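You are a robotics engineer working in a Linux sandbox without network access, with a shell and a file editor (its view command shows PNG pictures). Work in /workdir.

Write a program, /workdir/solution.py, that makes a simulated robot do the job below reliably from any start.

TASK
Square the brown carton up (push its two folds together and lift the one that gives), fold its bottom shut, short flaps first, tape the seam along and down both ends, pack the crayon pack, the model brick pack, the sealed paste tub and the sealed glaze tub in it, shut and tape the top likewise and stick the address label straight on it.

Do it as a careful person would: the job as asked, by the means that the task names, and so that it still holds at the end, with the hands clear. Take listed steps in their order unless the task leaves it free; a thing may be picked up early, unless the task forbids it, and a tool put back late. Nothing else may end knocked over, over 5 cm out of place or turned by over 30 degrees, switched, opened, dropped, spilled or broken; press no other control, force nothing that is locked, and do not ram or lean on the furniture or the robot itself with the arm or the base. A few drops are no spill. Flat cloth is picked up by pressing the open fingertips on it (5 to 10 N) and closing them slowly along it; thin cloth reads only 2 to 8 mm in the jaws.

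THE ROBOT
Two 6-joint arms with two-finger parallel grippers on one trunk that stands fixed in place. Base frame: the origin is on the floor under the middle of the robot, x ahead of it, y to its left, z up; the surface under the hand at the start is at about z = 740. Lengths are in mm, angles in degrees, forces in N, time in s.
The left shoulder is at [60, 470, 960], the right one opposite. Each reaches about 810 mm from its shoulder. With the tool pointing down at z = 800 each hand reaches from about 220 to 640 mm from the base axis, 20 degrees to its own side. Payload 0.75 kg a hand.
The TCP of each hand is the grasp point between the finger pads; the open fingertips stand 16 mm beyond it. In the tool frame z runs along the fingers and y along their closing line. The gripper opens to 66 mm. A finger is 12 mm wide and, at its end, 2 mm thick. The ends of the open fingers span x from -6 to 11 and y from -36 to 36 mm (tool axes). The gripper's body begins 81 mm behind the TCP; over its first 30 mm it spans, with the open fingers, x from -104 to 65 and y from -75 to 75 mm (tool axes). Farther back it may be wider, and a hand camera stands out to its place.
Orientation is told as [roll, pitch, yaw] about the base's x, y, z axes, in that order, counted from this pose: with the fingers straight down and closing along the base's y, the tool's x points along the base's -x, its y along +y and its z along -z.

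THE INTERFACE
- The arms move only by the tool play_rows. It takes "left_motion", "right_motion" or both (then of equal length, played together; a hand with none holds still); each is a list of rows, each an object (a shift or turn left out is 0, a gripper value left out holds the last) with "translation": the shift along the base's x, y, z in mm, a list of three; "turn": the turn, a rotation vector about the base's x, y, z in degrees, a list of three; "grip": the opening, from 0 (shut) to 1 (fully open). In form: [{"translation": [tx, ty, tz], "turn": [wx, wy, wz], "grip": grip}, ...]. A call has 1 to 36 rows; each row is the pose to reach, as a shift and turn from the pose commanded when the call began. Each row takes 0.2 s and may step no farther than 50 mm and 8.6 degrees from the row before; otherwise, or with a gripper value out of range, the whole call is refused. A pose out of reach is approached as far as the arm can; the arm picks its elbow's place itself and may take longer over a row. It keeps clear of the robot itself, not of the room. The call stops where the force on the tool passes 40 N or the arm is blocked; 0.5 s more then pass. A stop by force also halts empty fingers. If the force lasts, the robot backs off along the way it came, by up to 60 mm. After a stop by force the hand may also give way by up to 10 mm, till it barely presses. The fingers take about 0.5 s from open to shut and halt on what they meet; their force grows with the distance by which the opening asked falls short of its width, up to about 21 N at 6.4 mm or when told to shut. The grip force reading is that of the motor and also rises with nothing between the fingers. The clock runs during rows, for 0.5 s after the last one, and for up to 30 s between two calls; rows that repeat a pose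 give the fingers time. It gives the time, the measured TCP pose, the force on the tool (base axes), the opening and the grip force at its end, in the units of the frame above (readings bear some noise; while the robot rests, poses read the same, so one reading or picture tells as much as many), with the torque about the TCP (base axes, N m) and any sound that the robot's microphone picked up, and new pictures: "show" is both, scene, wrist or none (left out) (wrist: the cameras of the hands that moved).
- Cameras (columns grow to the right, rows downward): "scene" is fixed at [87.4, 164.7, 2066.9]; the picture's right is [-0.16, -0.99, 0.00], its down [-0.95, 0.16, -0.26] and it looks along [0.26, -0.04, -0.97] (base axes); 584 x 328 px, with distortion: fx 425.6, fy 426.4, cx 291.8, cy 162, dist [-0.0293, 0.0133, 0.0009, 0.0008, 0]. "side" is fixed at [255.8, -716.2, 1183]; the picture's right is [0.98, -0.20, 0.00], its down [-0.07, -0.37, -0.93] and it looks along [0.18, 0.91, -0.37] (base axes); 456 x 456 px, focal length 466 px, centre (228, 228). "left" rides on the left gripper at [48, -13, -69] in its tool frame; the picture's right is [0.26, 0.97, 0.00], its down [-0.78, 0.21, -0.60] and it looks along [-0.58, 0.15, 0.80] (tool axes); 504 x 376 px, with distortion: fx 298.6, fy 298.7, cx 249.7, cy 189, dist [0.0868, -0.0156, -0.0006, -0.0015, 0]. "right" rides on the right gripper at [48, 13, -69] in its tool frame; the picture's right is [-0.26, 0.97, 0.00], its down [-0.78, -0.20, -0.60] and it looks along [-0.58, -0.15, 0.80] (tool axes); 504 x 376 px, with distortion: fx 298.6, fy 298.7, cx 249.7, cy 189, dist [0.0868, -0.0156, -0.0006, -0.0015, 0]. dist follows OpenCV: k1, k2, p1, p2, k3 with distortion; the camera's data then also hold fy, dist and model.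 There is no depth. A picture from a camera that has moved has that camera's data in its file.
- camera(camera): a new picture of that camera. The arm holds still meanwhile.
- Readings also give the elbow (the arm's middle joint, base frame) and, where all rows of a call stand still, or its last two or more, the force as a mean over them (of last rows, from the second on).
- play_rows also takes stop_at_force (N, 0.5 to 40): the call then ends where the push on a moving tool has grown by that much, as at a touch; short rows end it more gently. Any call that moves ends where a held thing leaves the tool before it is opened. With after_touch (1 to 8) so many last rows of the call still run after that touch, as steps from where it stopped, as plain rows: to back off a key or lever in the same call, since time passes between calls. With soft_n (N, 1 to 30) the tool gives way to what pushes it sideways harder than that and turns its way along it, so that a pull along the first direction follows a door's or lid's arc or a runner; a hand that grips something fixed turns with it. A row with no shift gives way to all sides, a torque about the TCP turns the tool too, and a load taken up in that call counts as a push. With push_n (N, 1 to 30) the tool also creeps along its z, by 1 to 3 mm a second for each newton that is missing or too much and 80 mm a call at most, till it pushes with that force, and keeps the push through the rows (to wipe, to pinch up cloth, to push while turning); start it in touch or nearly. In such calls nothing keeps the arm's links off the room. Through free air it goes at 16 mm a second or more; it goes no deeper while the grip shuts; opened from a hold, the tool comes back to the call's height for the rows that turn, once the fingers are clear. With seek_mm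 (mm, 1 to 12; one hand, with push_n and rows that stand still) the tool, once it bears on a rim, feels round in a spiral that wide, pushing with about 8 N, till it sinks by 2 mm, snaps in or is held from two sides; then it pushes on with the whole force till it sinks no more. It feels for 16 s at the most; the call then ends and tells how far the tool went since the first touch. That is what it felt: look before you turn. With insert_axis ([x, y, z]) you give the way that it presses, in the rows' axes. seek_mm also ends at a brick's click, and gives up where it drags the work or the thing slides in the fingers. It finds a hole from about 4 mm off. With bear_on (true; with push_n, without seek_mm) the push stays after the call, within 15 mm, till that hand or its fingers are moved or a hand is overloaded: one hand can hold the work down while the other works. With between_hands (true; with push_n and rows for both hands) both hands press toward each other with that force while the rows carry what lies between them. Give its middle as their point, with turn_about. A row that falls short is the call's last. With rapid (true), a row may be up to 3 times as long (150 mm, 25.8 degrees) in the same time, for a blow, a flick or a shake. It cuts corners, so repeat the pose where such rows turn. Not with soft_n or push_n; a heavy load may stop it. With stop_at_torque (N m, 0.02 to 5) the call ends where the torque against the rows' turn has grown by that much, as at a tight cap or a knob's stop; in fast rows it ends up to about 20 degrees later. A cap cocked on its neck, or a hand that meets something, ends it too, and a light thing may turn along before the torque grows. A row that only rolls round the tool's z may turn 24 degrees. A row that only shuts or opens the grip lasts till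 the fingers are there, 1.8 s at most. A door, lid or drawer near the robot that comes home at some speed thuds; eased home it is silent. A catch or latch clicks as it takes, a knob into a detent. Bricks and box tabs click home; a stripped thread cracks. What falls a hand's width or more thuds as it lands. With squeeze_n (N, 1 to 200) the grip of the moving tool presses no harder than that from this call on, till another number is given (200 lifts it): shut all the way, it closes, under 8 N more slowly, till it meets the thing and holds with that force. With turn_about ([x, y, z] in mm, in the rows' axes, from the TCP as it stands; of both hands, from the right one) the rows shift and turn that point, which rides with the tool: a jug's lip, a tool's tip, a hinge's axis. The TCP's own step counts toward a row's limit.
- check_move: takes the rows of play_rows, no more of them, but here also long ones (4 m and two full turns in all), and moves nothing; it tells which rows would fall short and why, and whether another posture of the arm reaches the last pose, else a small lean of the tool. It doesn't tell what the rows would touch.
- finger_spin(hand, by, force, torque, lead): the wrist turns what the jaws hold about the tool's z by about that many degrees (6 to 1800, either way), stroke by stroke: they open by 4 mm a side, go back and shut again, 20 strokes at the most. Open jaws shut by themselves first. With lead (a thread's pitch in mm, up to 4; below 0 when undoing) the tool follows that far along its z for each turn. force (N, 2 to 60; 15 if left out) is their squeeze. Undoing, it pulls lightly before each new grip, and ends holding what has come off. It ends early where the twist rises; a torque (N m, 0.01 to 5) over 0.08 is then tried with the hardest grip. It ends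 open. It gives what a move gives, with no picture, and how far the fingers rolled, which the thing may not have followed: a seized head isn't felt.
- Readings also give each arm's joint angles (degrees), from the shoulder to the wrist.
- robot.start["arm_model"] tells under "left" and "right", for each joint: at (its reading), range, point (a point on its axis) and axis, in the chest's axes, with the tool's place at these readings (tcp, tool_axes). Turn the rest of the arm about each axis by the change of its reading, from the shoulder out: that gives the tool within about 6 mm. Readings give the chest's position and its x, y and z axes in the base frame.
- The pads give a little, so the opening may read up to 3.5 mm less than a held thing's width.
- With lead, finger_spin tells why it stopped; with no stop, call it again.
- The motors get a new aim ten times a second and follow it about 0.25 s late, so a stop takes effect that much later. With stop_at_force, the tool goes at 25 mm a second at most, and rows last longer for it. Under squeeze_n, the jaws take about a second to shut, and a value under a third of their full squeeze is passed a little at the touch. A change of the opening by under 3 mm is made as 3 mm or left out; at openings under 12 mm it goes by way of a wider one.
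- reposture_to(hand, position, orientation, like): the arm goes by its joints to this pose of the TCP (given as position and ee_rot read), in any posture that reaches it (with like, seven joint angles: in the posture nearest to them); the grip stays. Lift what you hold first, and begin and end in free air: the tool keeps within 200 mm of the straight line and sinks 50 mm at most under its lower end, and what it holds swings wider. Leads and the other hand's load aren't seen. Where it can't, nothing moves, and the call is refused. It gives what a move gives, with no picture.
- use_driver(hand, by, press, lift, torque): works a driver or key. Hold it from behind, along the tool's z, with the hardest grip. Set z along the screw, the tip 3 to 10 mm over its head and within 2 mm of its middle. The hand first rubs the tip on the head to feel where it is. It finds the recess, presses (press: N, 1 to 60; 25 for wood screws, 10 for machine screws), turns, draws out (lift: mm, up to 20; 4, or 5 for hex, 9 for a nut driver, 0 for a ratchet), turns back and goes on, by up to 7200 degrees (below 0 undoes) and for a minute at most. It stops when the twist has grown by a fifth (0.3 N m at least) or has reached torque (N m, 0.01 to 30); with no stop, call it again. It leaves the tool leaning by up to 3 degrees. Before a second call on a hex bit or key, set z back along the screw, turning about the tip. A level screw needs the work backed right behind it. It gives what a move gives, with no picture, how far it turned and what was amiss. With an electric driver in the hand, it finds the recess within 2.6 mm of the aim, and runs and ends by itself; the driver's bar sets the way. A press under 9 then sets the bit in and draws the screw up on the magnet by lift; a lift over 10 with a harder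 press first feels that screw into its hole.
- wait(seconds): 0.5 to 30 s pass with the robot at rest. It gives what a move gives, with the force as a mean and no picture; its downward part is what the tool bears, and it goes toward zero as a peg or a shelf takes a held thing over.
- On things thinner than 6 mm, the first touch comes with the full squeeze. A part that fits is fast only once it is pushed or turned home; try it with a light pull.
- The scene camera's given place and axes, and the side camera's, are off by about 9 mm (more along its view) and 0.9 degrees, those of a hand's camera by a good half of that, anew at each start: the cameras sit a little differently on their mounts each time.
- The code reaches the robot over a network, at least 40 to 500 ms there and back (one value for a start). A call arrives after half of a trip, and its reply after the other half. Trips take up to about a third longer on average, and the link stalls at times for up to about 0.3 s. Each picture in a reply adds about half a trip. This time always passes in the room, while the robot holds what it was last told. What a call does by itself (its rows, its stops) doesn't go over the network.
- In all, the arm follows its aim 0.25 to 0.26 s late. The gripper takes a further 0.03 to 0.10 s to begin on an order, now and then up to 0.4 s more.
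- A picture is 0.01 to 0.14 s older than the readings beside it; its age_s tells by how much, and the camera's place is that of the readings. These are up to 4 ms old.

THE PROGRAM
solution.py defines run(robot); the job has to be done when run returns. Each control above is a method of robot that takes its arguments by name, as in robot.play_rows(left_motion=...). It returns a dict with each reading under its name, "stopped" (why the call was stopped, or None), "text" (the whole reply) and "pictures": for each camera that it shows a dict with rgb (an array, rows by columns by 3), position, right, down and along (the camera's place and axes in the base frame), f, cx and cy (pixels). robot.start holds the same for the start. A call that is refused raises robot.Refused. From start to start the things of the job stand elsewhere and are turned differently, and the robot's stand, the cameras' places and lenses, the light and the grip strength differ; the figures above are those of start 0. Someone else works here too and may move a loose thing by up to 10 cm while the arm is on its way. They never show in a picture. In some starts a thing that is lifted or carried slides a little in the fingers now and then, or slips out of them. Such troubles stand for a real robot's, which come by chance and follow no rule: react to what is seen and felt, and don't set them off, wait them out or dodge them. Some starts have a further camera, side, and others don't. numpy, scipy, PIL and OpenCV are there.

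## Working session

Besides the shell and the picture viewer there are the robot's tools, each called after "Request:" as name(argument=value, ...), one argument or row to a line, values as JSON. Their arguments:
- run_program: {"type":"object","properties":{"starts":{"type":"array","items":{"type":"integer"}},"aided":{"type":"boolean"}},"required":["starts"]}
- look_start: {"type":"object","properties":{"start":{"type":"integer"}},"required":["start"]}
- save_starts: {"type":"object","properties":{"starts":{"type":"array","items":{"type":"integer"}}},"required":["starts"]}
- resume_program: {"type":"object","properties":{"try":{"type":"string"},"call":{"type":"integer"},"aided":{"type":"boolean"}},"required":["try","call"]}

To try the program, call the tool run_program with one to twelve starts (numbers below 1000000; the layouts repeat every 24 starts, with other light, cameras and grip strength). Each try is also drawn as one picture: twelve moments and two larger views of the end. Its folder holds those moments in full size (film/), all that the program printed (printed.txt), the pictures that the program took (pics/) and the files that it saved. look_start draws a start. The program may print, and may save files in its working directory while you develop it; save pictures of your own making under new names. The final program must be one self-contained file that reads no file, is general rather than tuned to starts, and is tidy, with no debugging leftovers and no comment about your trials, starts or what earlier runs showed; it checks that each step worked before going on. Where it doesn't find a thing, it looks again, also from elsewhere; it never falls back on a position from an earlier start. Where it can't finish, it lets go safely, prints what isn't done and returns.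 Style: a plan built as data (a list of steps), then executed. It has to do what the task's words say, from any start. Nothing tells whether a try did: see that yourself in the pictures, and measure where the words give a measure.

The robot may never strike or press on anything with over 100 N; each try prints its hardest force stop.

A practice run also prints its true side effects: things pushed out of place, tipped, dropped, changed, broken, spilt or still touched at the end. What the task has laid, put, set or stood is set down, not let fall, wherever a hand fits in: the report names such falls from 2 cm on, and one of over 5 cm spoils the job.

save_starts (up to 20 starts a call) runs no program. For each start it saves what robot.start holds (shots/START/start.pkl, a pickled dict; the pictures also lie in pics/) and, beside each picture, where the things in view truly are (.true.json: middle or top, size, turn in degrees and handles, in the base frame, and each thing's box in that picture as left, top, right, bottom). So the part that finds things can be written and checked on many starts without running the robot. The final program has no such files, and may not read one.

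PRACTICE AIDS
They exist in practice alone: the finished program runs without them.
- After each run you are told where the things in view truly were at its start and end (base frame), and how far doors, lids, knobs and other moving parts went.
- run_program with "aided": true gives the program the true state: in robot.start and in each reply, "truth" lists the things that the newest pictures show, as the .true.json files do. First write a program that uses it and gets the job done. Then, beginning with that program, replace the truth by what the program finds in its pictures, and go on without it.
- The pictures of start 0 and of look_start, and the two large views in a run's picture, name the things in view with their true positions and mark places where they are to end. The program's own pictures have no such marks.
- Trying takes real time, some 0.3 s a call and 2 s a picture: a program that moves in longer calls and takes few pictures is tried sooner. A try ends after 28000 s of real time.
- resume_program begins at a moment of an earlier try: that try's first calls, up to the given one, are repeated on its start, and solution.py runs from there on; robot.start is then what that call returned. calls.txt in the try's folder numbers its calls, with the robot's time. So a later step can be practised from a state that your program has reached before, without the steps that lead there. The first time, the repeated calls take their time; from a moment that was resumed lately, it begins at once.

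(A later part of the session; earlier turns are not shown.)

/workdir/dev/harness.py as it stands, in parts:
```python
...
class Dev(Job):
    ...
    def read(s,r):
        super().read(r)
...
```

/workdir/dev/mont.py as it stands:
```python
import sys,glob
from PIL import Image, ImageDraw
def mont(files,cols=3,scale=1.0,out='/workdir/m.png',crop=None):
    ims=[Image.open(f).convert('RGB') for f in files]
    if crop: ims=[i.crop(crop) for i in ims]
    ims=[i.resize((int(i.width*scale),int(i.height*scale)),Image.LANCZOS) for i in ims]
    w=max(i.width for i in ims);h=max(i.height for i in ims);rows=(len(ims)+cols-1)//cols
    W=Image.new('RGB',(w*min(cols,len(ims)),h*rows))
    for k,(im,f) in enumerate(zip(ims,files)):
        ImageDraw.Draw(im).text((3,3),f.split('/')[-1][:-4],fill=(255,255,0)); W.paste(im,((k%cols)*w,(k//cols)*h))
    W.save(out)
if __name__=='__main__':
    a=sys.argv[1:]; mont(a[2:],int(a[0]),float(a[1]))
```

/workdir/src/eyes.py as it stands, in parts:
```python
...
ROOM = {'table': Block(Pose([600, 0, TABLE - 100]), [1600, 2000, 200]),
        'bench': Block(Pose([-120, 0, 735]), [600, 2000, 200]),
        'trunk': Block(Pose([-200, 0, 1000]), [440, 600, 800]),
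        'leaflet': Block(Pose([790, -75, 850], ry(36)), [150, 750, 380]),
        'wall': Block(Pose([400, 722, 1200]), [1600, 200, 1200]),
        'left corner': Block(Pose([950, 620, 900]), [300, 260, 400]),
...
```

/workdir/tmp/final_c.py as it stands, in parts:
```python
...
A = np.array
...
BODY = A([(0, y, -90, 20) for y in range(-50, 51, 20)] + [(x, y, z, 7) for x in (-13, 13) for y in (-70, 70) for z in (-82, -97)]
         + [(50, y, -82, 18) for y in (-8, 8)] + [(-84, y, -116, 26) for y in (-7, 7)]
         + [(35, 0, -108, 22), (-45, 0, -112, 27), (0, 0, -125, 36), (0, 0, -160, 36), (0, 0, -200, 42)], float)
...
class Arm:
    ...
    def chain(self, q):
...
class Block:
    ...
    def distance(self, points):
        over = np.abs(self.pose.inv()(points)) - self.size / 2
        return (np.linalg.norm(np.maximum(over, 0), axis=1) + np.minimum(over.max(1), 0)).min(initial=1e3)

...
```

```bash
cd /workdir; cat src/world.py; grep -n "def tumble_moves" -B14 -A34 src/moves.py; grep -n "def travel" -B3 -A60 src/eyes.py
```

```text
from things import *

# ---------------------------------------------------------------- keeping clear

FINGER = A([(14.5, -.5, 6, 1.6, 1.5), (11, -1.2, 6.3, 2.6, 2.3), (6, -2.3, 6.6, 4, 3.2), (0, -3.5, 7, 5.5, 4.2), (-9, -5.3, 7.5, 7.8, 5.5),
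            (-20, -7.5, 8.3, 10.5, 7), (-33, -8, 9, 13, 10), (-49, -9, 9, 15, 13), (-67, -10, 10, 16, 15)])
STEEPEST = .7  # the sine of the fingers' slope beyond which the tape gun may swing round between them


def finger_balls(gap):
    return A([(x, side * (gap / 2 + y), z, r) for z, *xs, y, r in FINGER for x in xs for side in (-1, 1)])


def balls(arm, q, gap, fingers=True, load=True):
    """The arm, its hand and what that holds, as balls: middles and radii."""
    tool, elbow, wrist, joints = arm.chain(q + arm.error[:6])
    hand = np.vstack([BODY] + [finger_balls(gap)] * fingers + [arm.carried] * load)
    bend = arm.shoulder + turn(joints[1] * -11.3) @ (elbow - arm.shoulder) * .95
    links = [elbow + (wrist - elbow) * k / 6 for k in range(6)] + [bend + (arm.shoulder - bend) * k / 5 for k in range(4)]
    return arm.base(arm.error)(np.vstack([tool(hand[:, :3]), links])), np.r_[hand[:, 3], [36] * len(links)]


class Space:
    """What one arm has to keep clear of."""

    def __init__(self, arm, blocks, other=None, gap=None):
        self.arm, self.gap = arm, arm.gap if gap is None else gap
        self.middles = A([b.pose.p for b in blocks])
        self.axes = A([b.pose.R for b in blocks])
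        self.halves = A([b.size / 2 for b in blocks])
        self.other = other

    def to_blocks(self, points):
        over = np.abs((points - self.middles[:, None]) @ self.axes) - self.halves[:, None]
        return np.linalg.norm(np.maximum(over, 0), axis=2) + np.minimum(over.max(2), 0)

    def distances(self, q, fingers=True):
        points, radii = balls(self.arm, q, self.gap, fingers)
        found = (self.to_blocks(points) - radii).min(1)
        if self.arm.holds == 'tape gun':
            found = np.r_[(STEEPEST - abs(self.arm.chain(q)[0].R[2, 2])) * 200, found]
        if self.other is None:
            return found
        return np.r_[found, (np.linalg.norm(points[:, None] - self.other[0], axis=2) - self.other[1] - radii[:, None]).min()]

    def clearance(self, q, fingers=True):
        return self.distances(q, fingers).min()

    def clearance_of(self, pose, gap):
        """That of the fingers alone, at this pose of the hand."""
        fingers = finger_balls(gap)
        return (self.to_blocks(pose(fingers[:, :3])) - fingers[:, 3]).min()

    def free(self, a, b, need):
        """Whether the straight way in joint space keeps the clearance that need asks for."""
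        reach = np.abs(b - a) @ [12, 12, 9, 4, 4.5, 2]
        done = 0.0
        while done < 1:
            q = a + (b - a) * done
            spare = self.clearance(q) - need(q)
            if spare < 0:
                return False
            done += max(spare, 6) / max(reach, 1)
        return True

    def route(self, start, goal, margin=25):
        """Joint angles to pass through, found by growing a tree from either end."""
        weight = A([3, 3, 2, .7, 1, .5])
        ends = [(q, self.clearance(q) - 1.5, self.arm.fk(q).p) for q in (start, goal)]

        def need(q):
            p = self.arm.fk(q).p
            return min([margin] + [c + .12 * np.linalg.norm(p - at) for _, c, at in ends])

        if self.free(start, goal, need):
            return [goal]
        chance = np.random.default_rng(0)
        trees = [[(start, None)], [(goal, None)]]
        for i in range(1500):
            aim = np.clip(start + (goal - start) * chance.random() + chance.normal(size=6) * (15 + i / 8) * A([.6, .6, .6, 1, 1, 1]), *(LIMITS + [4, -4]).T)
            tips = []
            for tree in trees:
                near = min(tree, key=lambda node: np.linalg.norm((node[0] - aim) * weight))
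                for share in (1, .4, .15):
                    q = near[0] + (aim - near[0]) * share
                    if self.free(near[0], q, need):
                        tree.append((q, near))
                        tips += tree[-1:] if share == 1 else []
                        break
            if len(tips) == 2:
                way = branch(tips[0])[::-1] + branch(tips[1])[1:]
                short = [0]
                while short[-1] < len(way) - 1:
                    short.append(next(k for k in range(len(way) - 1, short[-1], -1) if k == short[-1] + 1 or self.free(way[short[-1]], way[k], need)))
                return [way[k] for k in short[1:]]
        raise Unreachable(f'no free way for the {self.arm.name} arm')


def branch(node):
    return [node[0]] + branch(node[1]) if node else []
190-           ((-108, -5, 12), (-98, 1, 17), (-70, 1, 18), (-30, 8, 20), (20, 10, 20), (60, 12, 20), (90, 16, 18))]
191-    down = [roll(grip, 106, 12, 30, X - 9 * Z, speed=25), roll(grip, END - 2, 10, 38, X - 2 * Z, speed=15)]
192-    down += [roll(grip, END + 7, z, lean, NONE, speed=20) for z, lean in ((0, 48), (-5, 63), (-11, 78))]
193-    down += [roll(grip, END, -11, 78, -force * X, speed=15, hold=1) for force in (3, 7)]
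194-    down += [roll(grip, END, z, lean, -7 * X, steer, speed=20, spin=12) for z, lean, steer in ((-23, 78, 2), (-35, 77, 4), (DROP, 76, 6))]
195-    cut = [roll(grip, END + 2, DROP, lean, -3 * X, max(0, lean - 50) / 4, speed=20, spin=10) for lean in (60, 50, 44, 38, 32, 26)]
196-    away = [roll(grip, END + 25, DROP + 5, 30, NONE, speed=30), roll(grip, END + 25, 30, 30), roll(grip, 0, 80, 0)]
197-    return near, up, over, onto + top[:3], top[3:], down, cut, away
198-
199-
200-# Where the fingers clamp the carton's ends (across and up), how far the hands are rolled to stay above the other things, and the force.
201-TO_SIDE, TO_BOTTOM, LEVEL = ((43, 0), 0, 10), ((45, -70), -20, 8), ((0, 34), 0, 12)
202-
203-
204:def tumble_moves(carton, goal, hold, roll, press):
205-    """World frame. Both hands clamp the end walls at hold and bring the carton to goal, by a quarter turn about its long axis at most.
206-
207-    The fingertips only grip while they point nearly straight at the card."""
208-    up = unit((carton.pose.R[2] + goal.R[2]) * [0, 1, 1])
209-    way = -1 if up[1] < -.5 else 1
210-    up, hold = rx(way * roll) @ up, (way * hold[0], hold[1])
211-
212-    def clamp(pose, out=0, force=0, **how):
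213-        hands = []
214-        for end in (1, -1):
215-            R = axes(-end * X * cos(9) - up * cos(81), np.cross(up, X))
216-            hands.append(pose @ tip_at([end * (LENGTH / 2 + out), *hold], R @ rz(180 * (R[:, 0] @ up > 0)), 7.7))
217-        return Move(hands, (-force * pose.R[:, 0], force * pose.R[:, 0]), (50, 50), **how)
218-
219-    middle = Pose([0, *hold])
220-    poses = [(carton.pose @ middle).toward(goal @ middle, share) @ middle.inv() for share in np.linspace(0, 1, 7)]
221-    poses = [pose + max(0, TABLE + 11 - carton.at(pose).corners[:, 2].min()) * Z for pose in poses]
222-    moves = [clamp(carton.pose, 25), clamp(carton.pose, 3, settle=True), clamp(carton.pose, 0, press, speed=20)]
223-    return moves + [clamp(pose, 0, press) for pose in poses] + [clamp(goal + -Z, 0, press, speed=25), clamp(goal, 25, speed=30)]
224-
225-
226-def spread_moves(start, peak):
227-    def at(angle, inward=0, reach=62):
228-        return tip_at(on_flap('back', angle, -4.5 - inward, reach) + 15 * X, tilt(180, 30))
229-
230-    moves = [both(at(start, 12, 100), gap=0), both(at(start, 12), settle=True)]
231-    moves += [both(at(a), -6 * into_flap('back', a), speed=40) for a in np.linspace(start, peak, 9)[1:]]
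232-    eased = at(max(peak, -65), 14) if peak < -65 else at(start, 12)
233-    return moves + [both(at(peak), hold=15), both(eased, NONE, speed=40), both(eased + 80 * Z)]
234-
235-
236-def raise_moves(start, peak):
237-    def at(angle, out=0, up=0):
238-        R = tilt(180, 36)
71-        blocks = self.obstacles() + list(extra) + list(self.carton.blocks().values() if self.carton and arm.holds != 'carton' else [])
72-        return Space(arm, blocks, balls(other, other.goal, other.gap), gap)
73-
74:    def travel(self, arm, path, gap=None, extra=()):
75-        """Through free air to the first pose of a path, in a posture that can follow the rest."""
76-        tracks = postures(arm, path if isinstance(path, list) else [path])
77-        if not tracks:
78-            raise Unreachable(f'the {arm.name} arm cannot reach')
79-        best = max(tracks, key=lambda t: min(20, *map(room, t)) - np.abs(t[0] - arm.goal).sum() / 100)
80-        self.go(arm, best[0], gap, extra)
81-
82-    def go(self, arm, q, gap=None, extra=()):
83-        other = self.other(arm)
84-        if self.space(arm, gap).distances(q)[-1] < 12 and other in self.idle():
85-            self.park(other)
86-        way = self.space(arm, gap, extra).route(arm.goal, q)
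87-        if gap is not None and abs(gap - arm.gap) > 1.5:
88-            self.grip({arm: gap})
89-        for via in way:
90-            self.swing({arm: via})
91-        self.sync(arm, q)
92-
93-    def park(self, *arms):
94-        for arm in arms or self.idle():
95-            place = tip_at([290, -430 * arm.side, 1030], tilt(0, 10))
96-            if arm.target.apart(place)[0] > 60:
97-                self.travel(arm, place)
98-
99-    def look(self, arm, at, bearing=None, rise=60, distance=330, margin=35, extra=()):
100-        """A picture of a place from the reachable spot nearest to the one asked for."""
101-        bearing = bearing_of(arm.shoulder - at) if bearing is None else bearing
102-        space = self.space(arm, None if arm.holds else 66, extra)
103-        changes = np.random.default_rng(2).normal(size=(900, 4)) * np.linspace(0, 1, 900)[:, None] ** .7
104-        for change in sorted(changes, key=np.linalg.norm):
105-            b, r, d, roll = A([bearing, rise, distance, 0]) + change * [25, 12, 45, 50]
106-            found = [t[0] for t in postures(arm, [gaze(arm, at, b, min(r, 100), d, roll)]) if room(t[0]) > 8 and abs(t[0, 4]) > 8 and t[0, 2] < 150]
107-            found = [q for q in found if space.clearance(q) > margin]
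108-            if found:
109-                self.go(arm, min(found, key=lambda q: np.abs(q - arm.goal).sum()), None if arm.holds else 66, extra)
110-                return self.view(arm)
111-        raise Unreachable(f'no place for the {arm.name} hand to look from')
112-
113-    def picture(self, camera):
114-        reply = self.robot.camera(camera=camera)
115-        if 'left_position' in reply:
116-            self.read(reply)
117-        return reply['pictures'][camera]
118-
119-    def view(self, arm):
120-        other, picture = self.other(arm), self.picture(arm.name)
121-        view = View(picture, arm.pose @ arm.mount)
122-        for side in (-1, 1):
123-            view.hide_hull(arm.pose(finger_corners(arm.gap, side)))
124-        view.hide_balls(*balls(other, other.q, other.gap, load=False))
125-        return view
126-
127-    def overview(self):
128-        picture = self.picture('scene')
129-        view = View(picture, Pose(picture['position'], np.column_stack([picture[k] for k in ('right', 'down', 'along')])) @ self.scene_error)
130-        for arm in self.arms:
131-            view.hide_balls(*balls(arm, arm.q, arm.gap, load=False))
132-        return view
133-
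134-    def spot_flat_carton(self, view):
```

```bash
cd /workdir; ls runs | tail -14; tail -30 runs/130_start1016/printed.txt | cut -c1-420; tail -60 runs/130_start1016/calls.txt | cut -c1-200
```

```text
127_start1003
128_start1006
128_start1008
128_start1009
128_start1010
128_start1011
128_start1012
129_start1010
130_start1013
130_start1014
130_start1015
130_start1016
130_start1017
130_start1018
turn_over: right hand out of reach, approached as far as the arm can: row 23 (row 23: the arm would meet the robot's body; short by 15.0 mm and 4.0 degrees)
turn_over: right hand out of reach, approached as far as the arm can: row 23 (row 23: the arm would meet the robot's body; short by 17.0 mm and 5.0 degrees)
turn_over: right hand out of reach, approached as far as the arm can: row 23 (row 23: the arm would meet the robot's body; short by 16.0 mm and 5.0 degrees)
turn_over: right hand out of reach, approached as far as the arm can: row 23 (row 23: the arm would meet the robot's body; short by 17.0 mm and 4.0 degrees)
turn_over: right hand out of reach, approached as far as the arm can: row 23 (row 23: the arm would meet the robot's body; short by 19.0 mm and 5.0 degrees)
turn_over: right hand out of reach, approached as far as the arm can: row 23 (row 23: the arm would meet the robot's body; short by 17.0 mm and 4.0 degrees)
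turn_over: right hand out of reach, approached as far as the arm can: row 23 (row 23: the arm would meet the robot's body; short by 17.0 mm and 5.0 degrees)
Not done: turn the carton over; pack the crayon pack; pack the model brick pack; pack the paste tub; pack the glaze tub; fold the short top flaps; shut and tape the top; leave the tape gun in its place; stick the label on; get the label straight; clear the hands
575 1254.9 s play_rows
576 1255.6 s reposture_to
577 1255.7 s camera
578 1255.8 s camera
579 1266.5 s play_rows
580 1270.7 s play_rows
581 1275.8 s play_rows
582 1276.6 s reposture_to
583 1280.8 s play_rows
584 1281.6 s reposture_to
585 1288.6 s play_rows
586 1289.4 s reposture_to
587 1293.6 s play_rows
588 1294.4 s reposture_to
589 1294.4 s camera
590 1296.6 s play_rows
591 1299.7 s play_rows
592 1300.5 s reposture_to
593 1300.6 s camera
594 1300.7 s camera
595 1311.6 s play_rows
596 1315.8 s play_rows
597 1321.0 s play_rows
598 1321.8 s reposture_to
599 1326.0 s play_rows
600 1326.8 s reposture_to
601 1333.8 s play_rows
602 1334.6 s reposture_to
603 1338.8 s play_rows
604 1339.6 s reposture_to
605 1339.6 s camera
606 1341.6 s play_rows
607 1344.8 s play_rows
608 1345.6 s reposture_to
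609 1345.7 s camera
610 1345.8 s camera
611 1356.6 s play_rows
612 1360.8 s play_rows
613 1366.0 s play_rows
614 1366.8 s reposture_to
615 1371.0 s play_rows
616 1371.7 s reposture_to
617 1378.8 s play_rows
618 1379.5 s reposture_to
619 1383.7 s play_rows
620 1384.5 s reposture_to
621 1384.6 s camera
622 1386.6 s play_rows
623 1389.8 s play_rows
624 1390.5 s reposture_to
625 1390.6 s camera
626 1390.7 s camera
627 1401.4 s play_rows
628 1405.6 s play_rows
629 1410.8 s play_rows
630 1411.6 s reposture_to
631 1415.8 s play_rows
632 1416.5 s reposture_to
633 1423.5 s play_rows
634 1424.3 s reposture_to
```

```bash
cd /workdir; sed -n 1,70p src/eyes.py; cat src/plan.py; sed -n 400,520p runs/130_start1016/calls.txt | tr '\n' ';' | sed 's/ s / /g; s/play_rows/pr/g; s/reposture_to/rp/g; s/camera/cam/g'; ls runs/130_start1016 runs/130_start1016/film
```

```text
from moves import *

# ---------------------------------------------------------------- getting about, looking, and learning the arms' errors

ARM_SPREAD = A([1, 1, 1, 3, 3, 3, 6, 6, 6, .4, .4])
MOUNT_SPREAD = A([.6, .5, .6, .25, .25, .25])
ROOM = {'table': Block(Pose([600, 0, TABLE - 100]), [1600, 2000, 200]),
        'bench': Block(Pose([-120, 0, 735]), [600, 2000, 200]),
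        'trunk': Block(Pose([-200, 0, 1000]), [440, 600, 800]),
        'leaflet': Block(Pose([790, -75, 850], ry(36)), [150, 750, 380]),
        'wall': Block(Pose([400, 722, 1200]), [1600, 200, 1200]),
        'left corner': Block(Pose([950, 620, 900]), [300, 260, 400]),
        'right side': Block(Pose([600, -740, TABLE]), [800, 400, 110])}


def flat_carton(x, y, yaw):
    return Carton(Pose([x, y, TABLE + 5.9], rz(yaw) @ np.column_stack([Y, Z, X])), 2.0)


def offset_of(pose, other):
    """The nudge that takes other to pose."""
    shift, twist = pose.p - other.p, turn_of(pose.R @ other.R.T)
    return A([shift[0], shift[1], twist[2], shift[2], twist[0], twist[1]])


def follow(arm, path, near, closely):
    track = [arm.ik(path[0], near)]
    for a, b in zip(path, path[1:]):
        count = int(max(A(a.apart(b)) / [15, 4])) + 1 if closely else 1
        for k in range(count):
            track.append(arm.ik(a.toward(b, (k + 1) / count) if closely else b, track[-1]))
    return A(track)


def postures(arm, path, closely=True):
    """The joint angles along a path, for each way of bending the wrist that can follow it."""
    try:
        q = arm.ik(path[0])
        tracks = [follow(arm, path, near, closely) for near in (q, A([*q[:3], wrap(q[3] + 180), -q[4], wrap(q[5] + 180)]))]
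    except Unreachable:
        return []
    return [t for t in tracks if min(map(room, t)) > 1 and np.abs(np.diff(t, axis=0)).max(initial=0) < (40 if closely else 100)]


def gaze(arm, at, bearing, rise, distance, roll=0):
    """The hand's pose that shows a place clear of the fingers, from that bearing and angle of rise."""
    ray = -rz(bearing) @ ry(-rise) @ X
    camera = axes(ray, rz(bearing) @ ry(-rise) @ Z) @ rz(roll) @ rx(-10)
    return Pose(at - ray * distance, camera) @ arm.mount.inv()


class Eyes(Rig):
    def __init__(self, robot):
        super().__init__(robot)
        self.things = {'all on the table': [Block(Pose([600, 0, TABLE]), [800, 1200, 160])]}
        self.room, self.places = dict(ROOM), {}
        self.carton, self.taped = None, False
        self.scene_error = Pose()

    def other(self, arm):
        return self.L if arm is self.R else self.R

    def idle(self):
        return [arm for arm in self.arms if not arm.holds and not arm.force.any()]

    def obstacles(self, without=None):
        return list(self.room.values()) + [block for name, blocks in self.things.items() if name != without for block in blocks]

    def space(self, arm, gap=None, extra=()):
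        other = self.other(arm)
from job import *

# ---------------------------------------------------------------- the plan

# A stage is tried again from its first step, unless the job's named attribute tells that it is done after all.
Stage = namedtuple('Stage', 'what steps unless needed', defaults=('', True))


def shut_and_tape(end):
    return [Stage(f'fold the short {end} flaps', [('stand_long_flaps',), ('bring_to_work',), ('stand_long_flaps',), ('fold_short_flaps',)]),
            Stage(f'shut and tape the {end}', [('bring_to_work',), ('fold_long_flaps',), ('fetch_gun',), ('tape',), ('put_back', 'tape gun'),
                                               ('check_tape',)], unless='sealed'),
            Stage('leave the tape gun in its place', [('tidy_gun',)], needed=False)]


PLAN = [Stage('get ready', [('calibrate',), ('survey',)]),
        Stage('square the carton up', [('line_up',), ('open_up',), ('square_up',)]),
        *shut_and_tape('bottom'),
        Stage('turn the carton over', [('turn_over',), ('spread_long_flaps',)]),
        *[Stage(f'pack the {name}', [('pack', name)]) for name in ITEMS],
        *shut_and_tape('top'),
        Stage('stick the label on', [('peel_label',), ('stick_label',)]),
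        Stage('get the label straight', [('check_label',)], needed=False),
        Stage('clear the hands', [('park',)])]
TRIES = 6


def attempt(job, steps):
    """Works through some steps, and tells whether all of them succeeded."""
    for name, *arguments in steps:
        try:
            job.step(name, *arguments)
        except Exception as trouble:
            print(f'{name}: {trouble}')
            return False
    return True


def achieve(job, stage):
    return attempt(job, stage.steps) or any(
        attempt(job, [('recover',)]) and (getattr(job, stage.unless, False) or attempt(job, stage.steps)) for _ in range(TRIES))


def carry_out(job, plan):
    undone = []
    for stage in plan:
        if any(earlier.needed for earlier in undone):
            undone.append(stage)
        elif not achieve(job, stage):
            undone.append(stage)
            any(attempt(job, [('clear_hands',)]) for _ in range(TRIES))
    print('Not done: ' + '; '.join(stage.what for stage in undone) if undone else 'The carton is packed, taped and labelled.')


def run(robot):
    carry_out(Job(robot), PLAN)
400 830.9 pr;401 838.2 pr;402 839.0 rp;403 839.0 cam;404 841.0 pr;405 843.0 pr;406 844.8 pr;407 844.9 cam;408 847.3 pr;409 849.1 pr;410 850.9 pr;411 853.3 pr;412 854.8 pr;413 856.4 pr;414 858.0 pr;415 859.4 pr;416 860.5 pr;417 861.7 pr;418 862.9 pr;419 864.4 pr;420 865.8 pr;421 867.2 pr;422 868.6 pr;423 870.0 pr;424 875.1 pr;425 880.6 pr;426 884.4 pr;427 886.6 pr;428 888.8 pr;429 891.0 pr;430 893.2 pr;431 896.8 pr;432 899.6 pr;433 900.3 rp;434 902.7 pr;435 904.5 pr;436 905.9 pr;437 909.4 pr;438 912.8 pr;439 915.8 pr;440 918.6 pr;441 921.9 pr;442 925.7 pr;443 926.5 pr;444 929.9 pr;445 930.6 pr;446 934.2 pr;447 935.2 pr;448 938.8 pr;449 939.5 pr;450 941.3 pr;451 942.7 pr;452 943.5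 pr;453 945.0 pr;454 945.8 pr;455 947.5 pr;456 948.3 pr;457 949.8 pr;458 950.6 pr;459 954.2 pr;460 955.0 pr;461 957.5 pr;462 958.3 pr;463 960.3 pr;464 961.1 pr;465 963.1 pr;466 965.1 pr;467 967.1 pr;468 969.4 pr;469 972.3 pr;470 978.5 pr;471 979.4 rp;472 981.6 pr;473 982.5 pr;474 987.7 pr;475 995.5 pr;476 996.3 rp;477 1004.1 pr;478 1006.2 pr;479 1008.0 pr;480 1010.0 pr;481 1012.2 pr;482 1016.6 pr;483 1017.4 rp;484 1017.4 cam;485 1019.5 pr;486 1027.2 pr;487 1029.0 pr;488 1029.8 rp;489 1029.9 cam;490 1030.0 cam;491 1043.9 pr;492 1044.7 rp;493 1044.7 cam;494 1048.2 pr;495 1049.0 rp;496 1049.0 cam;497 1051.2 pr;498 1058.5 pr;499 1062.1 pr;500 1062.9 rp;501 1065.7 pr;502 1069.1 pr;503 1070.8 pr;504 1071.6 rp;505 1073.0 pr;506 1074.8 pr;507 1076.5 pr;508 1077.7 pr;509 1078.9 pr;510 1080.7 pr;511 1082.4 pr;512 1084.2 pr;513 1086.0 pr;514 1087.7 pr;515 1089.6 pr;516 1091.2 pr;517 1093.2 pr;518 1095.3 pr;519 1097.1 pr;520 1099.7 pr;runs/130_start1016:
calls.txt
film
film.png
pics
printed.txt
solution.py

runs/130_start1016/film:
00_0s.png
01_57s.png
02_147s.png
03_204s.png
04_292s.png
05_426s.png
06_601s.png
07_716s.png
08_875s.png
09_1030s.png
10_1301s.png
11_1424s.png
```

```bash
cd /workdir; cat dev/sol.sh; cat dev/dry.py; cat dev/dryall.sh; ls dev; cat dev/harness.py 2>/dev/null | head -120
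```

```text
#!/bin/bash
# sol.sh last [state-run next]
cd /workdir; ST=None
if [ -n "$2" ]; then F=$(ls runs/$2/s$(printf %02d $3)_*.pkl | tail -1); ST="'/workdir/$F'"; echo $F; fi
cat > solution.py <<EE
import sys; sys.path.insert(0,'/workdir/dev')
from harness import *
def run(robot): drive(robot,$ST,$1,[$4],'$5'.split(),${P:-6})
EE
"""dry run on a layout: a perfect robot, no pictures"""
import sys; sys.path.insert(0,'/workdir/dev')
from off import *
import off,plan,traceback
class Rb:
    class Refused(Exception): pass
    def wait(s,**k): pass
class Dry(Job):
    def play(s,tracks,grips=None,hold=0,forces=None,**k):
        for a,t in tracks.items():
            a.goal=a.q=t[-1]
            if forces and a in forces: a.force=forces[a]
            if grips and a in grips: a.gap=max(grips[a],s.width) if grips[a]==0 else grips[a]
        for a,t in tracks.items():
            sp=Space(a,s.obstacles(),balls(s.other(a),s.other(a).goal,s.other(a).gap)); d=sp.distances(t[-1],False); 
            if d.min()<s.worst[0]: s.worst=(d.min(),a.name[0]+str([f.lineno for f in traceback.extract_stack() if f.filename.endswith('job.py')][0]),(['tilt']*(a.holds=='tape gun')+list(ROOM)+[n for n,b in s.things.items() for _ in b]+['arm'])[d.argmin()])
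        s.calls+=1; s.sounds=''
    def sync(s,a,q,f=None): a.goal=a.q=q
    def pause(s,t): pass
    def view(s,a): pass
    def overview(s): pass
    def calibrate(s): pass
    def note(s,*a): pass
    def tape_cover(s,v,st): return [1]*len(st)
    def survey(s): s.push_leaflet_back()
    def find(s,n):
        P=s.places[n]; s.look(s.nearer(P.p),P(THINGS[n].middle),rise=50,distance=280); s.width={'tape gun':19.5,'label':0}.get(n,THINGS[n].size[1]-2); return P
    def confirm(s,n,a): return s.places[n]
    def see_carton(s,*a,**k): s.carton_views(0); s.width=0; return s.carton
    def fit_carton(s,v,g,*a):
        class F: found=g.opening; shown=0; share=1
        return g,F
    def see_in_carton(s,n): s.look(s.L,s.carton.pose.p,rise=88,distance=300); return Pose([*SPOTS[n][1:3],FLOOR+THINGS[n].size[2]/2],rz(SPOTS[n][3]))
    def check_hold(s,*a): pass
    def perform_until(s,m,d): s.perform(s.carton.pose,m[:2] if len(m)==11 else m); return len(m)==11
    def check_label(s): pass
    def label_slip(s,v):
        class F: share=1
        return Pose(),F
    def gun_grip(s,g):
        class F: share=1
        return g,F
off.Job=Dry
if __name__=='__main__':
  import job as J,traceback
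  ch=J.choose
  def choose(*a,**k):
    r=ch(*a,**k); notes.append('%s %.0f'%(r[0].round(),r[1])); return r
  J.choose=choose
  for s in map(int,sys.argv[1:]):
    b=off.job(s); b.robot=Rb(); b.calls=0; b.width=0; t0=time.time(); notes=[]
    if any(n not in b.places for n in THINGS): print(s,'incomplete'); continue
    for name,*args in [st for g in plan.PLAN for st in g.steps]:
        b.worst=(99,); 
        try: getattr(b,name)(*args)
        except Exception as e: notes.append('FAILED %s %r %s'%(name,e,['%s:%d'%(f.name,f.lineno) for f in traceback.extract_tb(e.__traceback__)[1:]])); break
        if b.worst[0]<4 and not(b.worst[2]=='table' and name in('pack','put_gun_back')): notes.append('%s:%.0f %s %s'%(name,b.worst[0],b.worst[1],b.worst[2]))
    print(s,'%.0fs %d'%(time.time()-t0,b.calls),' | '.join(dict.fromkeys(notes)),flush=True)
#!/bin/bash
cd /workdir; L=(${@:-$(seq 0 23)}); H=$(( (${#L[@]}+1)/2 ))
OMP_NUM_THREADS=1 python3 dev/dry.py ${L[@]:0:$H} > tmp/dry_a.txt 2>&1 & OMP_NUM_THREADS=1 python3 dev/dry.py ${L[@]:$H} > tmp/dry_b.txt 2>&1; wait
cat tmp/dry_a.txt tmp/dry_b.txt | sed 's/\. /  /g; s/\.\]/]/g; s/  */ /g; s/\[ /[/g; s/ | put_back:-[0-9] r[0-9]* table//; s/ | stand_long_flaps:-3 l[0-9]* arm//; s/^\([0-9]*\) [0-9]*s [0-9]*/\1/' | cut -c1-330
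__pycache__
an_back.py
an_err.py
an_err2.py
an_fr2.py
an_fric.py
an_j3.py
an_len.py
an_pack.py
an_spot.py
an_spot2.py
an_tape.py
an_tape2.py
an_tell.py
an_track.py
an_wall2.py
arm.py
build.py
cal2223.pkl
carton.py
crop.py
cv.py
dbg.py
dry.py
dryall.sh
ed.py
exp_cal.py
fit_finger.py
fit_flat.py
harness.py
lay.py
lg.sh
lib0.py
mkcal.py
mont.py
off.py
proof.py
reallay.py
rect.py
short.sh
show.sh
sol.sh
st.sh
sum.sh
sv.py
top.py
vis0.py
viz.py
why.py
world.py
"""logging wrapper for production classes"""
import resource,sys,os,pickle,time,traceback; sys.path[:0]=['/workdir/src','/workdir/dev']
import viz; from viz import *
from plan import *
LOG=open('log.txt','a',buffering=1)
TRACE=[None]
def fmt(w):
    if isinstance(w,(float,np.floating)): return '%.2f'%w if abs(w)<10 else '%.1f'%w
    return str(w)
def say(*w): print(re.sub(r'np.float64\(([^)]*)\)',r'\1',' '.join(map(fmt,w))),file=LOG)
class Counted:
    def __init__(s,robot,n=0): s.robot,s.n,s.start,s.Refused=robot,n,robot.start,robot.Refused
    def __getattr__(s,k):
        f=getattr(s.robot,k)
        def g(*a,**kw):
            try: r=f(*a,**kw)
            except s.Refused as e: say('    REFUSED',k,e); raise
            s.n+=1
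            if r.get('stopped'): say('    STOP',s.n,r['stopped'][:150])
            for l in r['text'].splitlines():
                if l.startswith('heard') and not TRACE[0]: say('    ',s.n,l[:80])
                elif not re.match('left_|right_|time|chest|truth|heard|stopped|(left|right) joints allow|force stops|stops so far|picture|taken',l) and l.strip(): say('    TEXT',s.n,l[:150])
            return r
        return g
def like(t,c):
    """truth carton t, named like c"""
    best=None
    for k in(t,t.turned_over()):
        sw={'front':'back','back':'front','left':'right','right':'left'}
        for m in(k,Carton(k.pose@Pose(R=rz(180)),k.opening,{(sw[w],e):a for (w,e),a in k.flaps.items()})):
            d=m.pose.apart(c.pose)[1]
            if best is None or d<best[0]: best=(d,m)
    return best[1]
class Dev(Job):
    def __init__(s,robot):
        s.tr={}; s.now={}; s.shots=0; s.G=None; s.tc=None; s.recent={}; super().__init__(Counted(robot))
    def play(s,tracks,*a,**k):
        g={m:m.goal for m in tracks}; super().play(tracks,*a,**k)
        for m in tracks:
            if m.pose.apart(m.target)[0]>14: say('    OFF',s.robot.n,m.name,(m.pose.p-m.target.p).round(),m.goal.round())
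        with open('track.txt','a') as f:
            for m in tracks: print(s.robot.n,int(m.side),int(bool(m.holds)),*np.r_[m.goal,m.q-m.goal,m.drift,m.trim,m.sag(m.goal,m.force),m.goal-g[m],m.force].round(3),file=f)
    def note(s,*w): say('   ',*w)
    def read(s,r):
        super().read(r)
    def picture(s,c):
        r=s.robot.camera(camera=c); s.read(r) if 'left_position' in r else 0
        s.now={t['name']:t for t in r.get('truth') or []}
        for k,n in NAMES.items():
            if n in s.now and n in s.tr and k not in [a.holds for a in s.arms] and k not in s.grips and np.linalg.norm(A(s.now[n]['centre'])-s.tr[n]['centre'])>8: say('    MOVED',s.robot.n,k,s.tr[n]['centre'],s.now[n]['centre'],s.now[n]['yaw']-s.tr[n]['yaw'])
        s.tr.update(s.now); s.recent.update(s.now); s.shots+=1; return r['pictures'][c]
    def keep(s,v,c):
        v.id='%04d%s'%(s.robot.n,c[0]); v.truth=s.now
        pickle.dump(dict(rgb=cv2.imencode('.png',v.rgb)[1],hidden=np.packbits(v.hidden),pose=v.pose,f=v.f,centre=v.centre,truth=s.now,carton=s.carton,G=s.G,places=s.places,grip=dict(s.grips),L=(s.L.pose,s.L.gap),R=(s.R.pose,s.R.gap)),open('v%s.pkl'%v.id,'wb')); return v
    def view(s,arm): return s.keep(super().view(arm),arm.name)
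    def overview(s): return s.keep(super().overview(),'scene')
    def true(s,c):
        t=true_carton(s.recent,s.tc)
        if t is None or s.G is None: return None
        s.tc=t; return like(t.at(s.G@t.pose),c)
    def camera_error(s,v,sp):
        e=super().camera_error(v,sp); say('    camera',e.p,turn_of(e.R)); return e
    def calibrate(s):
        super().calibrate(); t=s.tr.get('brown carton')
        if t: t=lying(Pose([*t['centre'][:2],TABLE],rz(wrap(t['yaw']+90,180))),2); s.G=s.carton.pose@t.pose.inv(); say('    gauge',offset_of(s.carton.pose,t.pose))
        for a in s.arms: say('   ',a.name,a.error,a.mount.p)
    def carton_views(s,aside):
        s.recent={}; s.views=super().carton_views(aside); return s.views
    def judge(s,fit):
        c=sys._getframe(1).f_locals['carton']; t=s.true(c); ok=super().judge(fit); T=lambda k:A([k.flaps[w,'top'] for w in WALLS]).round()
        say('    carton',s.views[0].id,c.pose.p.round(),'%.0f'%bearing_of(c.pose.R[:,0]),'open %.0f'%c.opening,T(c),'share %.2f/%d'%(fit.share,fit.found),'' if ok else 'BAD',*(['err',offset_of(c.pose,t.pose),'%.0f'%(c.opening-t.opening),T(t)] if t else []))
        return ok
    def thing(s,tag,n,P):
        t=s.tr.get(NAMES[n]); e=offset_of(P,s.G@true_pose(n,t))[[0,1,3,2]] if t and s.G else ''
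        if t and s.G: e[3]=wrap(e[3],THINGS[n].period)
        say('   ',tag,n,s.robot.n,P.p.round(),'err',e); return P
    def find(s,n): return s.thing('find',n,super().find(n))
    def confirm(s,n,arm): return s.thing('confirm',n,super().confirm(n,arm))
    def label_slip(s,v):
        P,f=super().label_slip(v); say('    slip',v.id,f.x,'%.2f/%d'%(f.share,f.found)); return P,f
    def see_in_carton(s,n):
        P=super().see_in_carton(n); t=s.tr.get(NAMES[n]); say('    in carton',s.robot.n,P and P.p.round(),*([s.carton.pose.inv()(s.G(t['centre'])).round(),t.get('tilt')] if t and s.G else [])); return P
    def check_hold(s,a,w):
        if a.holds in ITEMS:
            s.view(a); t=s.now.get(NAMES[a.holds]); H=a.pose@s.grips[a.holds].inv()
            say('    hold',s.robot.n,a.gap,*([H.inv()(s.G(t['centre'])).round(),t.get('tilt')] if t and s.G else []))
        super().check_hold(a,w)
    def step(s,name,*args):
        k=next((i for i in range(FIRST[s.stage],len(STEPS)) if STEPS[i]==(name,*args) and i>=s.next),None) if name not in('recover','clear_hands') else None
        if name=='recover': s.next=FIRST[s.stage]; s.skip=0
        if k is not None and k<s.skip: s.next=k+1; return
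        if k is not None and k>s.last: raise KeyboardInterrupt
        u=resource.getrusage(0); say(k,name,*args,'@%d'%s.robot.n,'%dMB %ds'%(u.ru_maxrss/1024,u.ru_utime+u.ru_stime)); TRACE[:]=[k in s.trace,*s.cams]
        try: super().step(name,*args)
        except Exception as e:
            say('FAILED @%d'%s.robot.n,repr(e)[:200],*['%s:%d'%(f.name,f.lineno) for f in traceback.extract_tb(e.__traceback__)[2:]]); s.overview()
            s.fails+=1
            if s.fails>s.patience: raise KeyboardInterrupt
            raise
        if k is not None:
            s.next=k+1; r,s.robot,s.views,s.reply=s.robot,s.robot.n,None,None; pickle.dump(s,open('s%02d_%d.pkl'%(s.next,r.n),'wb')); s.robot=r
    def gun_grip(s,guess):
        g,f=super().gun_grip(guess); t=s.tr.get('red tape gun'); P=s.R.pose@g.inv()
        say('    grip',s.robot.n,'pitch %.1f'%turn_of(g.R@(DOWN@rz(180)).T)[1],'roll %.1f'%turn_of(g.R@(DOWN@rz(180)).T)[0],g.p-GUN_GRIP.p,'share %.2f/%d'%(f.share,f.found),*(['err',(P([-141.5,50.5,0])-s.G(t['centre']))@s.carton.pose.R,(P([-235.5,33.5,0])-s.G(t['handles'][0]))@s.carton.pose.R] if t and s.G else [])); return g,f
    def perform(s,frame,moves):
        if not TRACE[0]: return super().perform(frame,moves)
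        for m in moves:
            super().perform(frame,[m]); snd=s.sounds; s.recent={}; v=s.overview() if TRACE[0]!='side' else None
            for c in TRACE[1:]:
                if c=='side': cv2.imwrite('side%04d.png'%s.robot.n,s.picture('side')['rgb'][:,:,::-1])
                else: s.view(s.L if c=='left' else s.R)
            t=s.true(s.carton); F=s.carton.pose; s.sounds=snd
            hands=['%s%s%s g%.0f'%(a.name[0],str(F.inv()(a.target([2.8,0,16])).round()).replace('.',''),str(((a.pose([2.8,0,16])-a.target([2.8,0,16]))@F.R).round()).replace('.',''),a.gap) for k,a in enumerate(s.arms) if m.poses[k]]
            g=s.recent.get('red tape gun')
            if g and t and s.R.holds:
                T=(s.G.inv()@t.pose).inv(); c,h=T(g['centre']),T(g['handles'][0]); d=c-h; le=np.degrees(np.arctan2(-d[0],-d[2]))-10.25; st=np.degrees(np.arcsin(d[1]/95.5))
                Rg=ry(le)@np.column_stack([-Z,-X,Y]); ro=c+Rg@[141.5,-50.5,0]+[0,d[1]*1.4,-TOP]; W=F.inv()@s.R.target@s.grips['tape gun'].inv(); M=F.inv()@s.R.pose@s.grips['tape gun'].inv(); lean=lambda P:np.degrees(np.arctan2(-P.R[0,0],-P.R[2,0]))
                hands=['want',(W.p-TOP*Z).round(),'%.0f'%lean(W),'read',(M.p-TOP*Z).round(),'%.0f'%lean(M),'true',ro.round(),'%.0f st%.0f g%.1f'%(le,st,s.R.gap),snd[6:]]
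            say('     .',s.robot.n,*hands,*(['c',F.inv()(t.pose.p).round(),turn_of(F.R.T@t.pose.R).round(),'%.0f'%t.opening,A([t.flaps[w,'top'] for w in WALLS]).round()] if t else []))
STEPS=[st for g in PLAN for st in g.steps]
```

```bash
cd /workdir; cat > solution.py <<'E'
def run(robot):
    print(robot.start['text'])
    r = robot.camera(camera='side') if 'side' in robot.start['pictures'] or True else None
E
python3 - <<'E'
s=open('/workdir/solution.py').read()
s='''def run(robot):
    print(robot.start['text'])
    for c in ('scene','side','right'):
        try: robot.camera(camera=c)
        except Exception as e: print(e)
'''
open('/workdir/solution.py','w').write(s)
E
```

```text
(no output)
```

Request:
resume_program(
  try="130_start1016",
  call=629,
)

```text
start 1016: the program ran to its end; ended at 1411 s after 3 calls; force stops 0; side effects: none; picture: runs/131_start1016/film.png
truly, at the start (base frame, mm): crayon pack middle [298.0, 351.0, 758.0], turned -93.0 degrees; brown carton inside top [392.0, -46.0, 818.0], turned -65.0 degrees; model brick pack middle [384.0, 257.0, 765.0], turned -93.0 degrees; sealed paste tub middle [389.0, 367.0, 768.0], turned -93.0 degrees; sealed glaze tub middle [293.0, 244.0, 767.0], turned -93.0 degrees; address label middle [499.0, 320.0, 815.0], turned -101.0 degrees; brown carton left bottom flap middle [341.0, -31.0, 748.0], turned to 0.0 degrees (shut 90.0, open 0.0); brown carton front bottom flap middle [352.0, -64.0, 742.0], turned to 0.0 degrees (shut 90.0, open 0.0); brown carton left wall middle [418.0, 5.0, 748.0], turned to 2.0 degrees (shut 90.0, open 0.0); label feeder middle [524.0, 315.0, 777.0], turned -101.0 degrees; order parts board middle [341.0, 309.0, 744.0], turned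 -93.0 degrees; brown carton left top flap middle [495.0, 40.0, 748.0], turned to 0.0 degrees (shut 90.0, open 0.0); brown carton back bottom flap middle [415.0, -200.0, 751.0], turned to 0.0 degrees (shut 90.0, open 0.0); brown carton front top flap middle [514.0, 10.0, 742.0], turned to 0.0 degrees (shut 90.0, open 0.0); brown carton back wall middle [495.0, -163.0, 751.0], turned to 178.0 degrees (shut 90.0, open 0.0); brown carton right bottom flap middle [433.0, -231.0, 744.0], turned to -0.0 degrees (shut 90.0, open 0.0)
truly, at the end (base frame, mm): brown carton middle [393.0, -98.0, 895.0], turned -77.0 degrees; crayon pack middle [298.0, 351.0, 758.0], turned -93.0 degrees; model brick pack middle [384.0, 257.0, 765.0], turned -93.0 degrees; sealed paste tub middle [389.0, 367.0, 768.0], turned -93.0 degrees; sealed glaze tub middle [293.0, 244.0, 767.0], turned -93.0 degrees; address label middle [499.0, 320.0, 815.0], turned -101.0 degrees; brown carton right top flap middle [335.0, -228.0, 819.0], turned to 0.5 degrees (shut 90.0, open 0.0); red tape gun middle [385.0, -418.0, 769.0], turned -6.0 degrees; brown carton right wall middle [418.0, -210.0, 818.0], turned to 87.5 degrees (shut 90.0, open 0.0); brown carton front top flap middle [306.0, -117.0, 895.0], turned to 1.0 degrees (shut 90.0, open 0.0); brown carton left top flap middle [286.0, -10.0, 818.0], turned to -0.0 degrees (shut 90.0, open 0.0); brown carton left wall middle [369.0, 8.0, 818.0], turned to 87.5 degrees (shut 90.0, open 0.0); brown carton back top flap middle [308.0, -123.0, 742.0], turned to 0.7 degrees (shut 90.0, open 0.0); brown carton front bottom flap middle [442.0, -86.0, 857.0], turned to 90.2 degrees (shut 90.0, open 0.0); folded t-shirt middle [420.0, -663.0, 771.0],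 turned -89.0 degrees; brown carton back wall middle [394.0, -104.0, 742.0], turned to 92.5 degrees (shut 90.0, open 0.0)
truly, parts that move: brown carton left bottom flap turns from 90 (shut) to 0 (open) degrees: 0 at the start, 0 to 151.3 on the way, 89.9 at the end; brown carton front bottom flap turns from 90 (shut) to 0 (open) degrees: 0 at the start, -7.6 to 90.4 on the way, 90.2 at the end; brown carton left wall turns from 90 (shut) to 0 (open) degrees: 2 at the start, 2 to 135 on the way, 87.5 at the end; brown carton left top flap turns from 90 (shut) to 0 (open) degrees: 0 at the start, 0 to 0 on the way, -0 at the end; brown carton back bottom flap turns from 90 (shut) to 0 (open) degrees: 0 at the start, -3 to 90.4 on the way, 90.2 at the end; brown carton front top flap turns from 90 (shut) to 0 (open) degrees: 0 at the start, 0 to 3.3 on the way, 1 at the end; brown carton back wall turns from 90 (shut) to 0 (open) degrees: 178 at the start, 45 to 178 on the way, 92.5 at the end; brown carton right bottom flap turns from 90 (shut) to 0 (open) degrees: -0 at the start, -0 to 155.8 on the way, 89.9 at the end
time: 1410.8
left_position: [269.8, 55.9, 1090.5]
left_ee_rot: [-1.0, -14.4, -77.6]
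left_contact_force: [-0.4, -0.5, -0.7]
left_ft_torque: [0.02, -0.03, 0.05]
left_finger_gap: 66.0
left_grip_force: 0.2
left_joint angles: [61.0, 11.9, 0.0, 69.9, 5.1, 84.7, -16.7]
left_elbow: [117.8, 365.1, 1241.0]
right_position: [261.0, -389.5, 908.2]
right_ee_rot: [-68.9, -34.4, 143.3]
right_contact_force: [3.1, 0.2, 1.6]
right_ft_torque: [-0.23, 0.06, -0.12]
right_finger_gap: 49.6
right_grip_force: 0.1
right_joint angles: [-37.3, 2.8, 0.0, 161.8, -107.0, -76.7, -38.4]
right_elbow: [119.0, -515.0, 1257.2]
right hand out of reach, approached as far as the arm can: row 23 (row 23: the arm would meet the robot's body; short by 17.0 mm and 5.0 degrees)
right joints allow a turn about the tool's z of: [210.0, 0.0]
chest position: [-0.0, -0.1, 960.0]
chest axes: [[1.0, 0.0, 0.0], [0.0, 1.0, 0.0], [0.0, 0.0, 1.0]]
```

```bash
cd /workdir; ls runs/131_start1016/pics; python3 dev/mont.py 2 1.5 runs/131_start1016/pics/*scene.png runs/131_start1016/pics/*side.png; cd src; python3 - <<'E'
from eyes import *
a=Arm('right'); q=A([-37.3,2.8,161.8,-107,-76.7,-38.4])
T,e,w,j=a.chain(q); print(T.p,e,w); print(T.R.round(2))
P=T(BODY[:,:3])
for p,r in zip(P,BODY): print(r,p.round(),'base dist %.0f'%(np.hypot(*(p[:2]-a.shoulder[:2]))-r[3]), 'bench %.0f'%(ROOM['bench'].distance(p[None])-r[3]))
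E
```

```text
690_scene.json
690_scene.png
691_side.json
691_side.png
692_right.json
692_right.png
[ 261.45424783 -389.83015855  908.10172482] [ 119.32903661 -515.19661416 1256.71085501] [ 182.70189135 -563.4737922   967.48223374]
[[ 0.66 -0.64  0.39]
 [-0.49  0.03  0.87]
 [-0.56 -0.77 -0.3 ]]
[  0. -50. -90.  20.] [ 258. -469.  973.] base dist 178 bench 139
[  0. -30. -90.  20.] [ 245. -469.  958.] base dist 165 bench 119
[  0. -10. -90.  20.] [ 232. -468.  943.] base dist 152 bench 100
[  0.  10. -90.  20.] [ 220. -468.  927.] base dist 140 bench 80
[  0.  30. -90.  20.] [ 207. -467.  912.] base dist 127 bench 61
[  0.  50. -90.  20.] [ 194. -467.  896.] base dist 114 bench 43
[-13. -70. -82.   7.] [ 265. -456.  994.] base dist 199 bench 173
[-13. -70. -97.   7.] [ 259. -470.  998.] base dist 192 bench 174
[-13.  70. -82.   7.] [ 176. -453.  886.] base dist 110 bench 44
[-13.  70. -97.   7.] [ 170. -466.  890.] base dist 103 bench 48
[ 13. -70. -82.   7.] [ 282. -469.  979.] base dist 215 bench 170
[ 13. -70. -97.   7.] [ 276. -482.  984.] base dist 210 bench 170
[ 13.  70. -82.   7.] [ 193. -466.  871.] base dist 126 bench 32
[ 13.  70. -97.   7.] [ 187. -479.  876.] base dist 121 bench 34
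[ 50.  -8. -82.  18.] [ 267. -486.  910.] base dist 190 bench 97
[ 50.   8. -82.  18.] [ 257. -486.  898.] base dist 180 bench 82
[ -84.   -7. -116.   26.] [ 165. -449.  995.] base dist 81 bench 134
[ -84.    7. -116.   26.] [ 156. -449.  985.] base dist 72 bench 124
[  35.    0. -108.   22.] [ 242. -501.  920.] base dist 163 bench 84
[ -45.    0. -112.   27.] [ 187. -465.  967.] base dist 101 bench 105
[   0.    0. -125.   36.] [ 212. -499.  945.] base dist 119 bench 79
[   0.    0. -160.   36.] [ 198. -529.  956.] base dist 114 bench 86
[   0.    0. -200.   42.] [ 183. -564.  968.] base dist 112 bench 91
```

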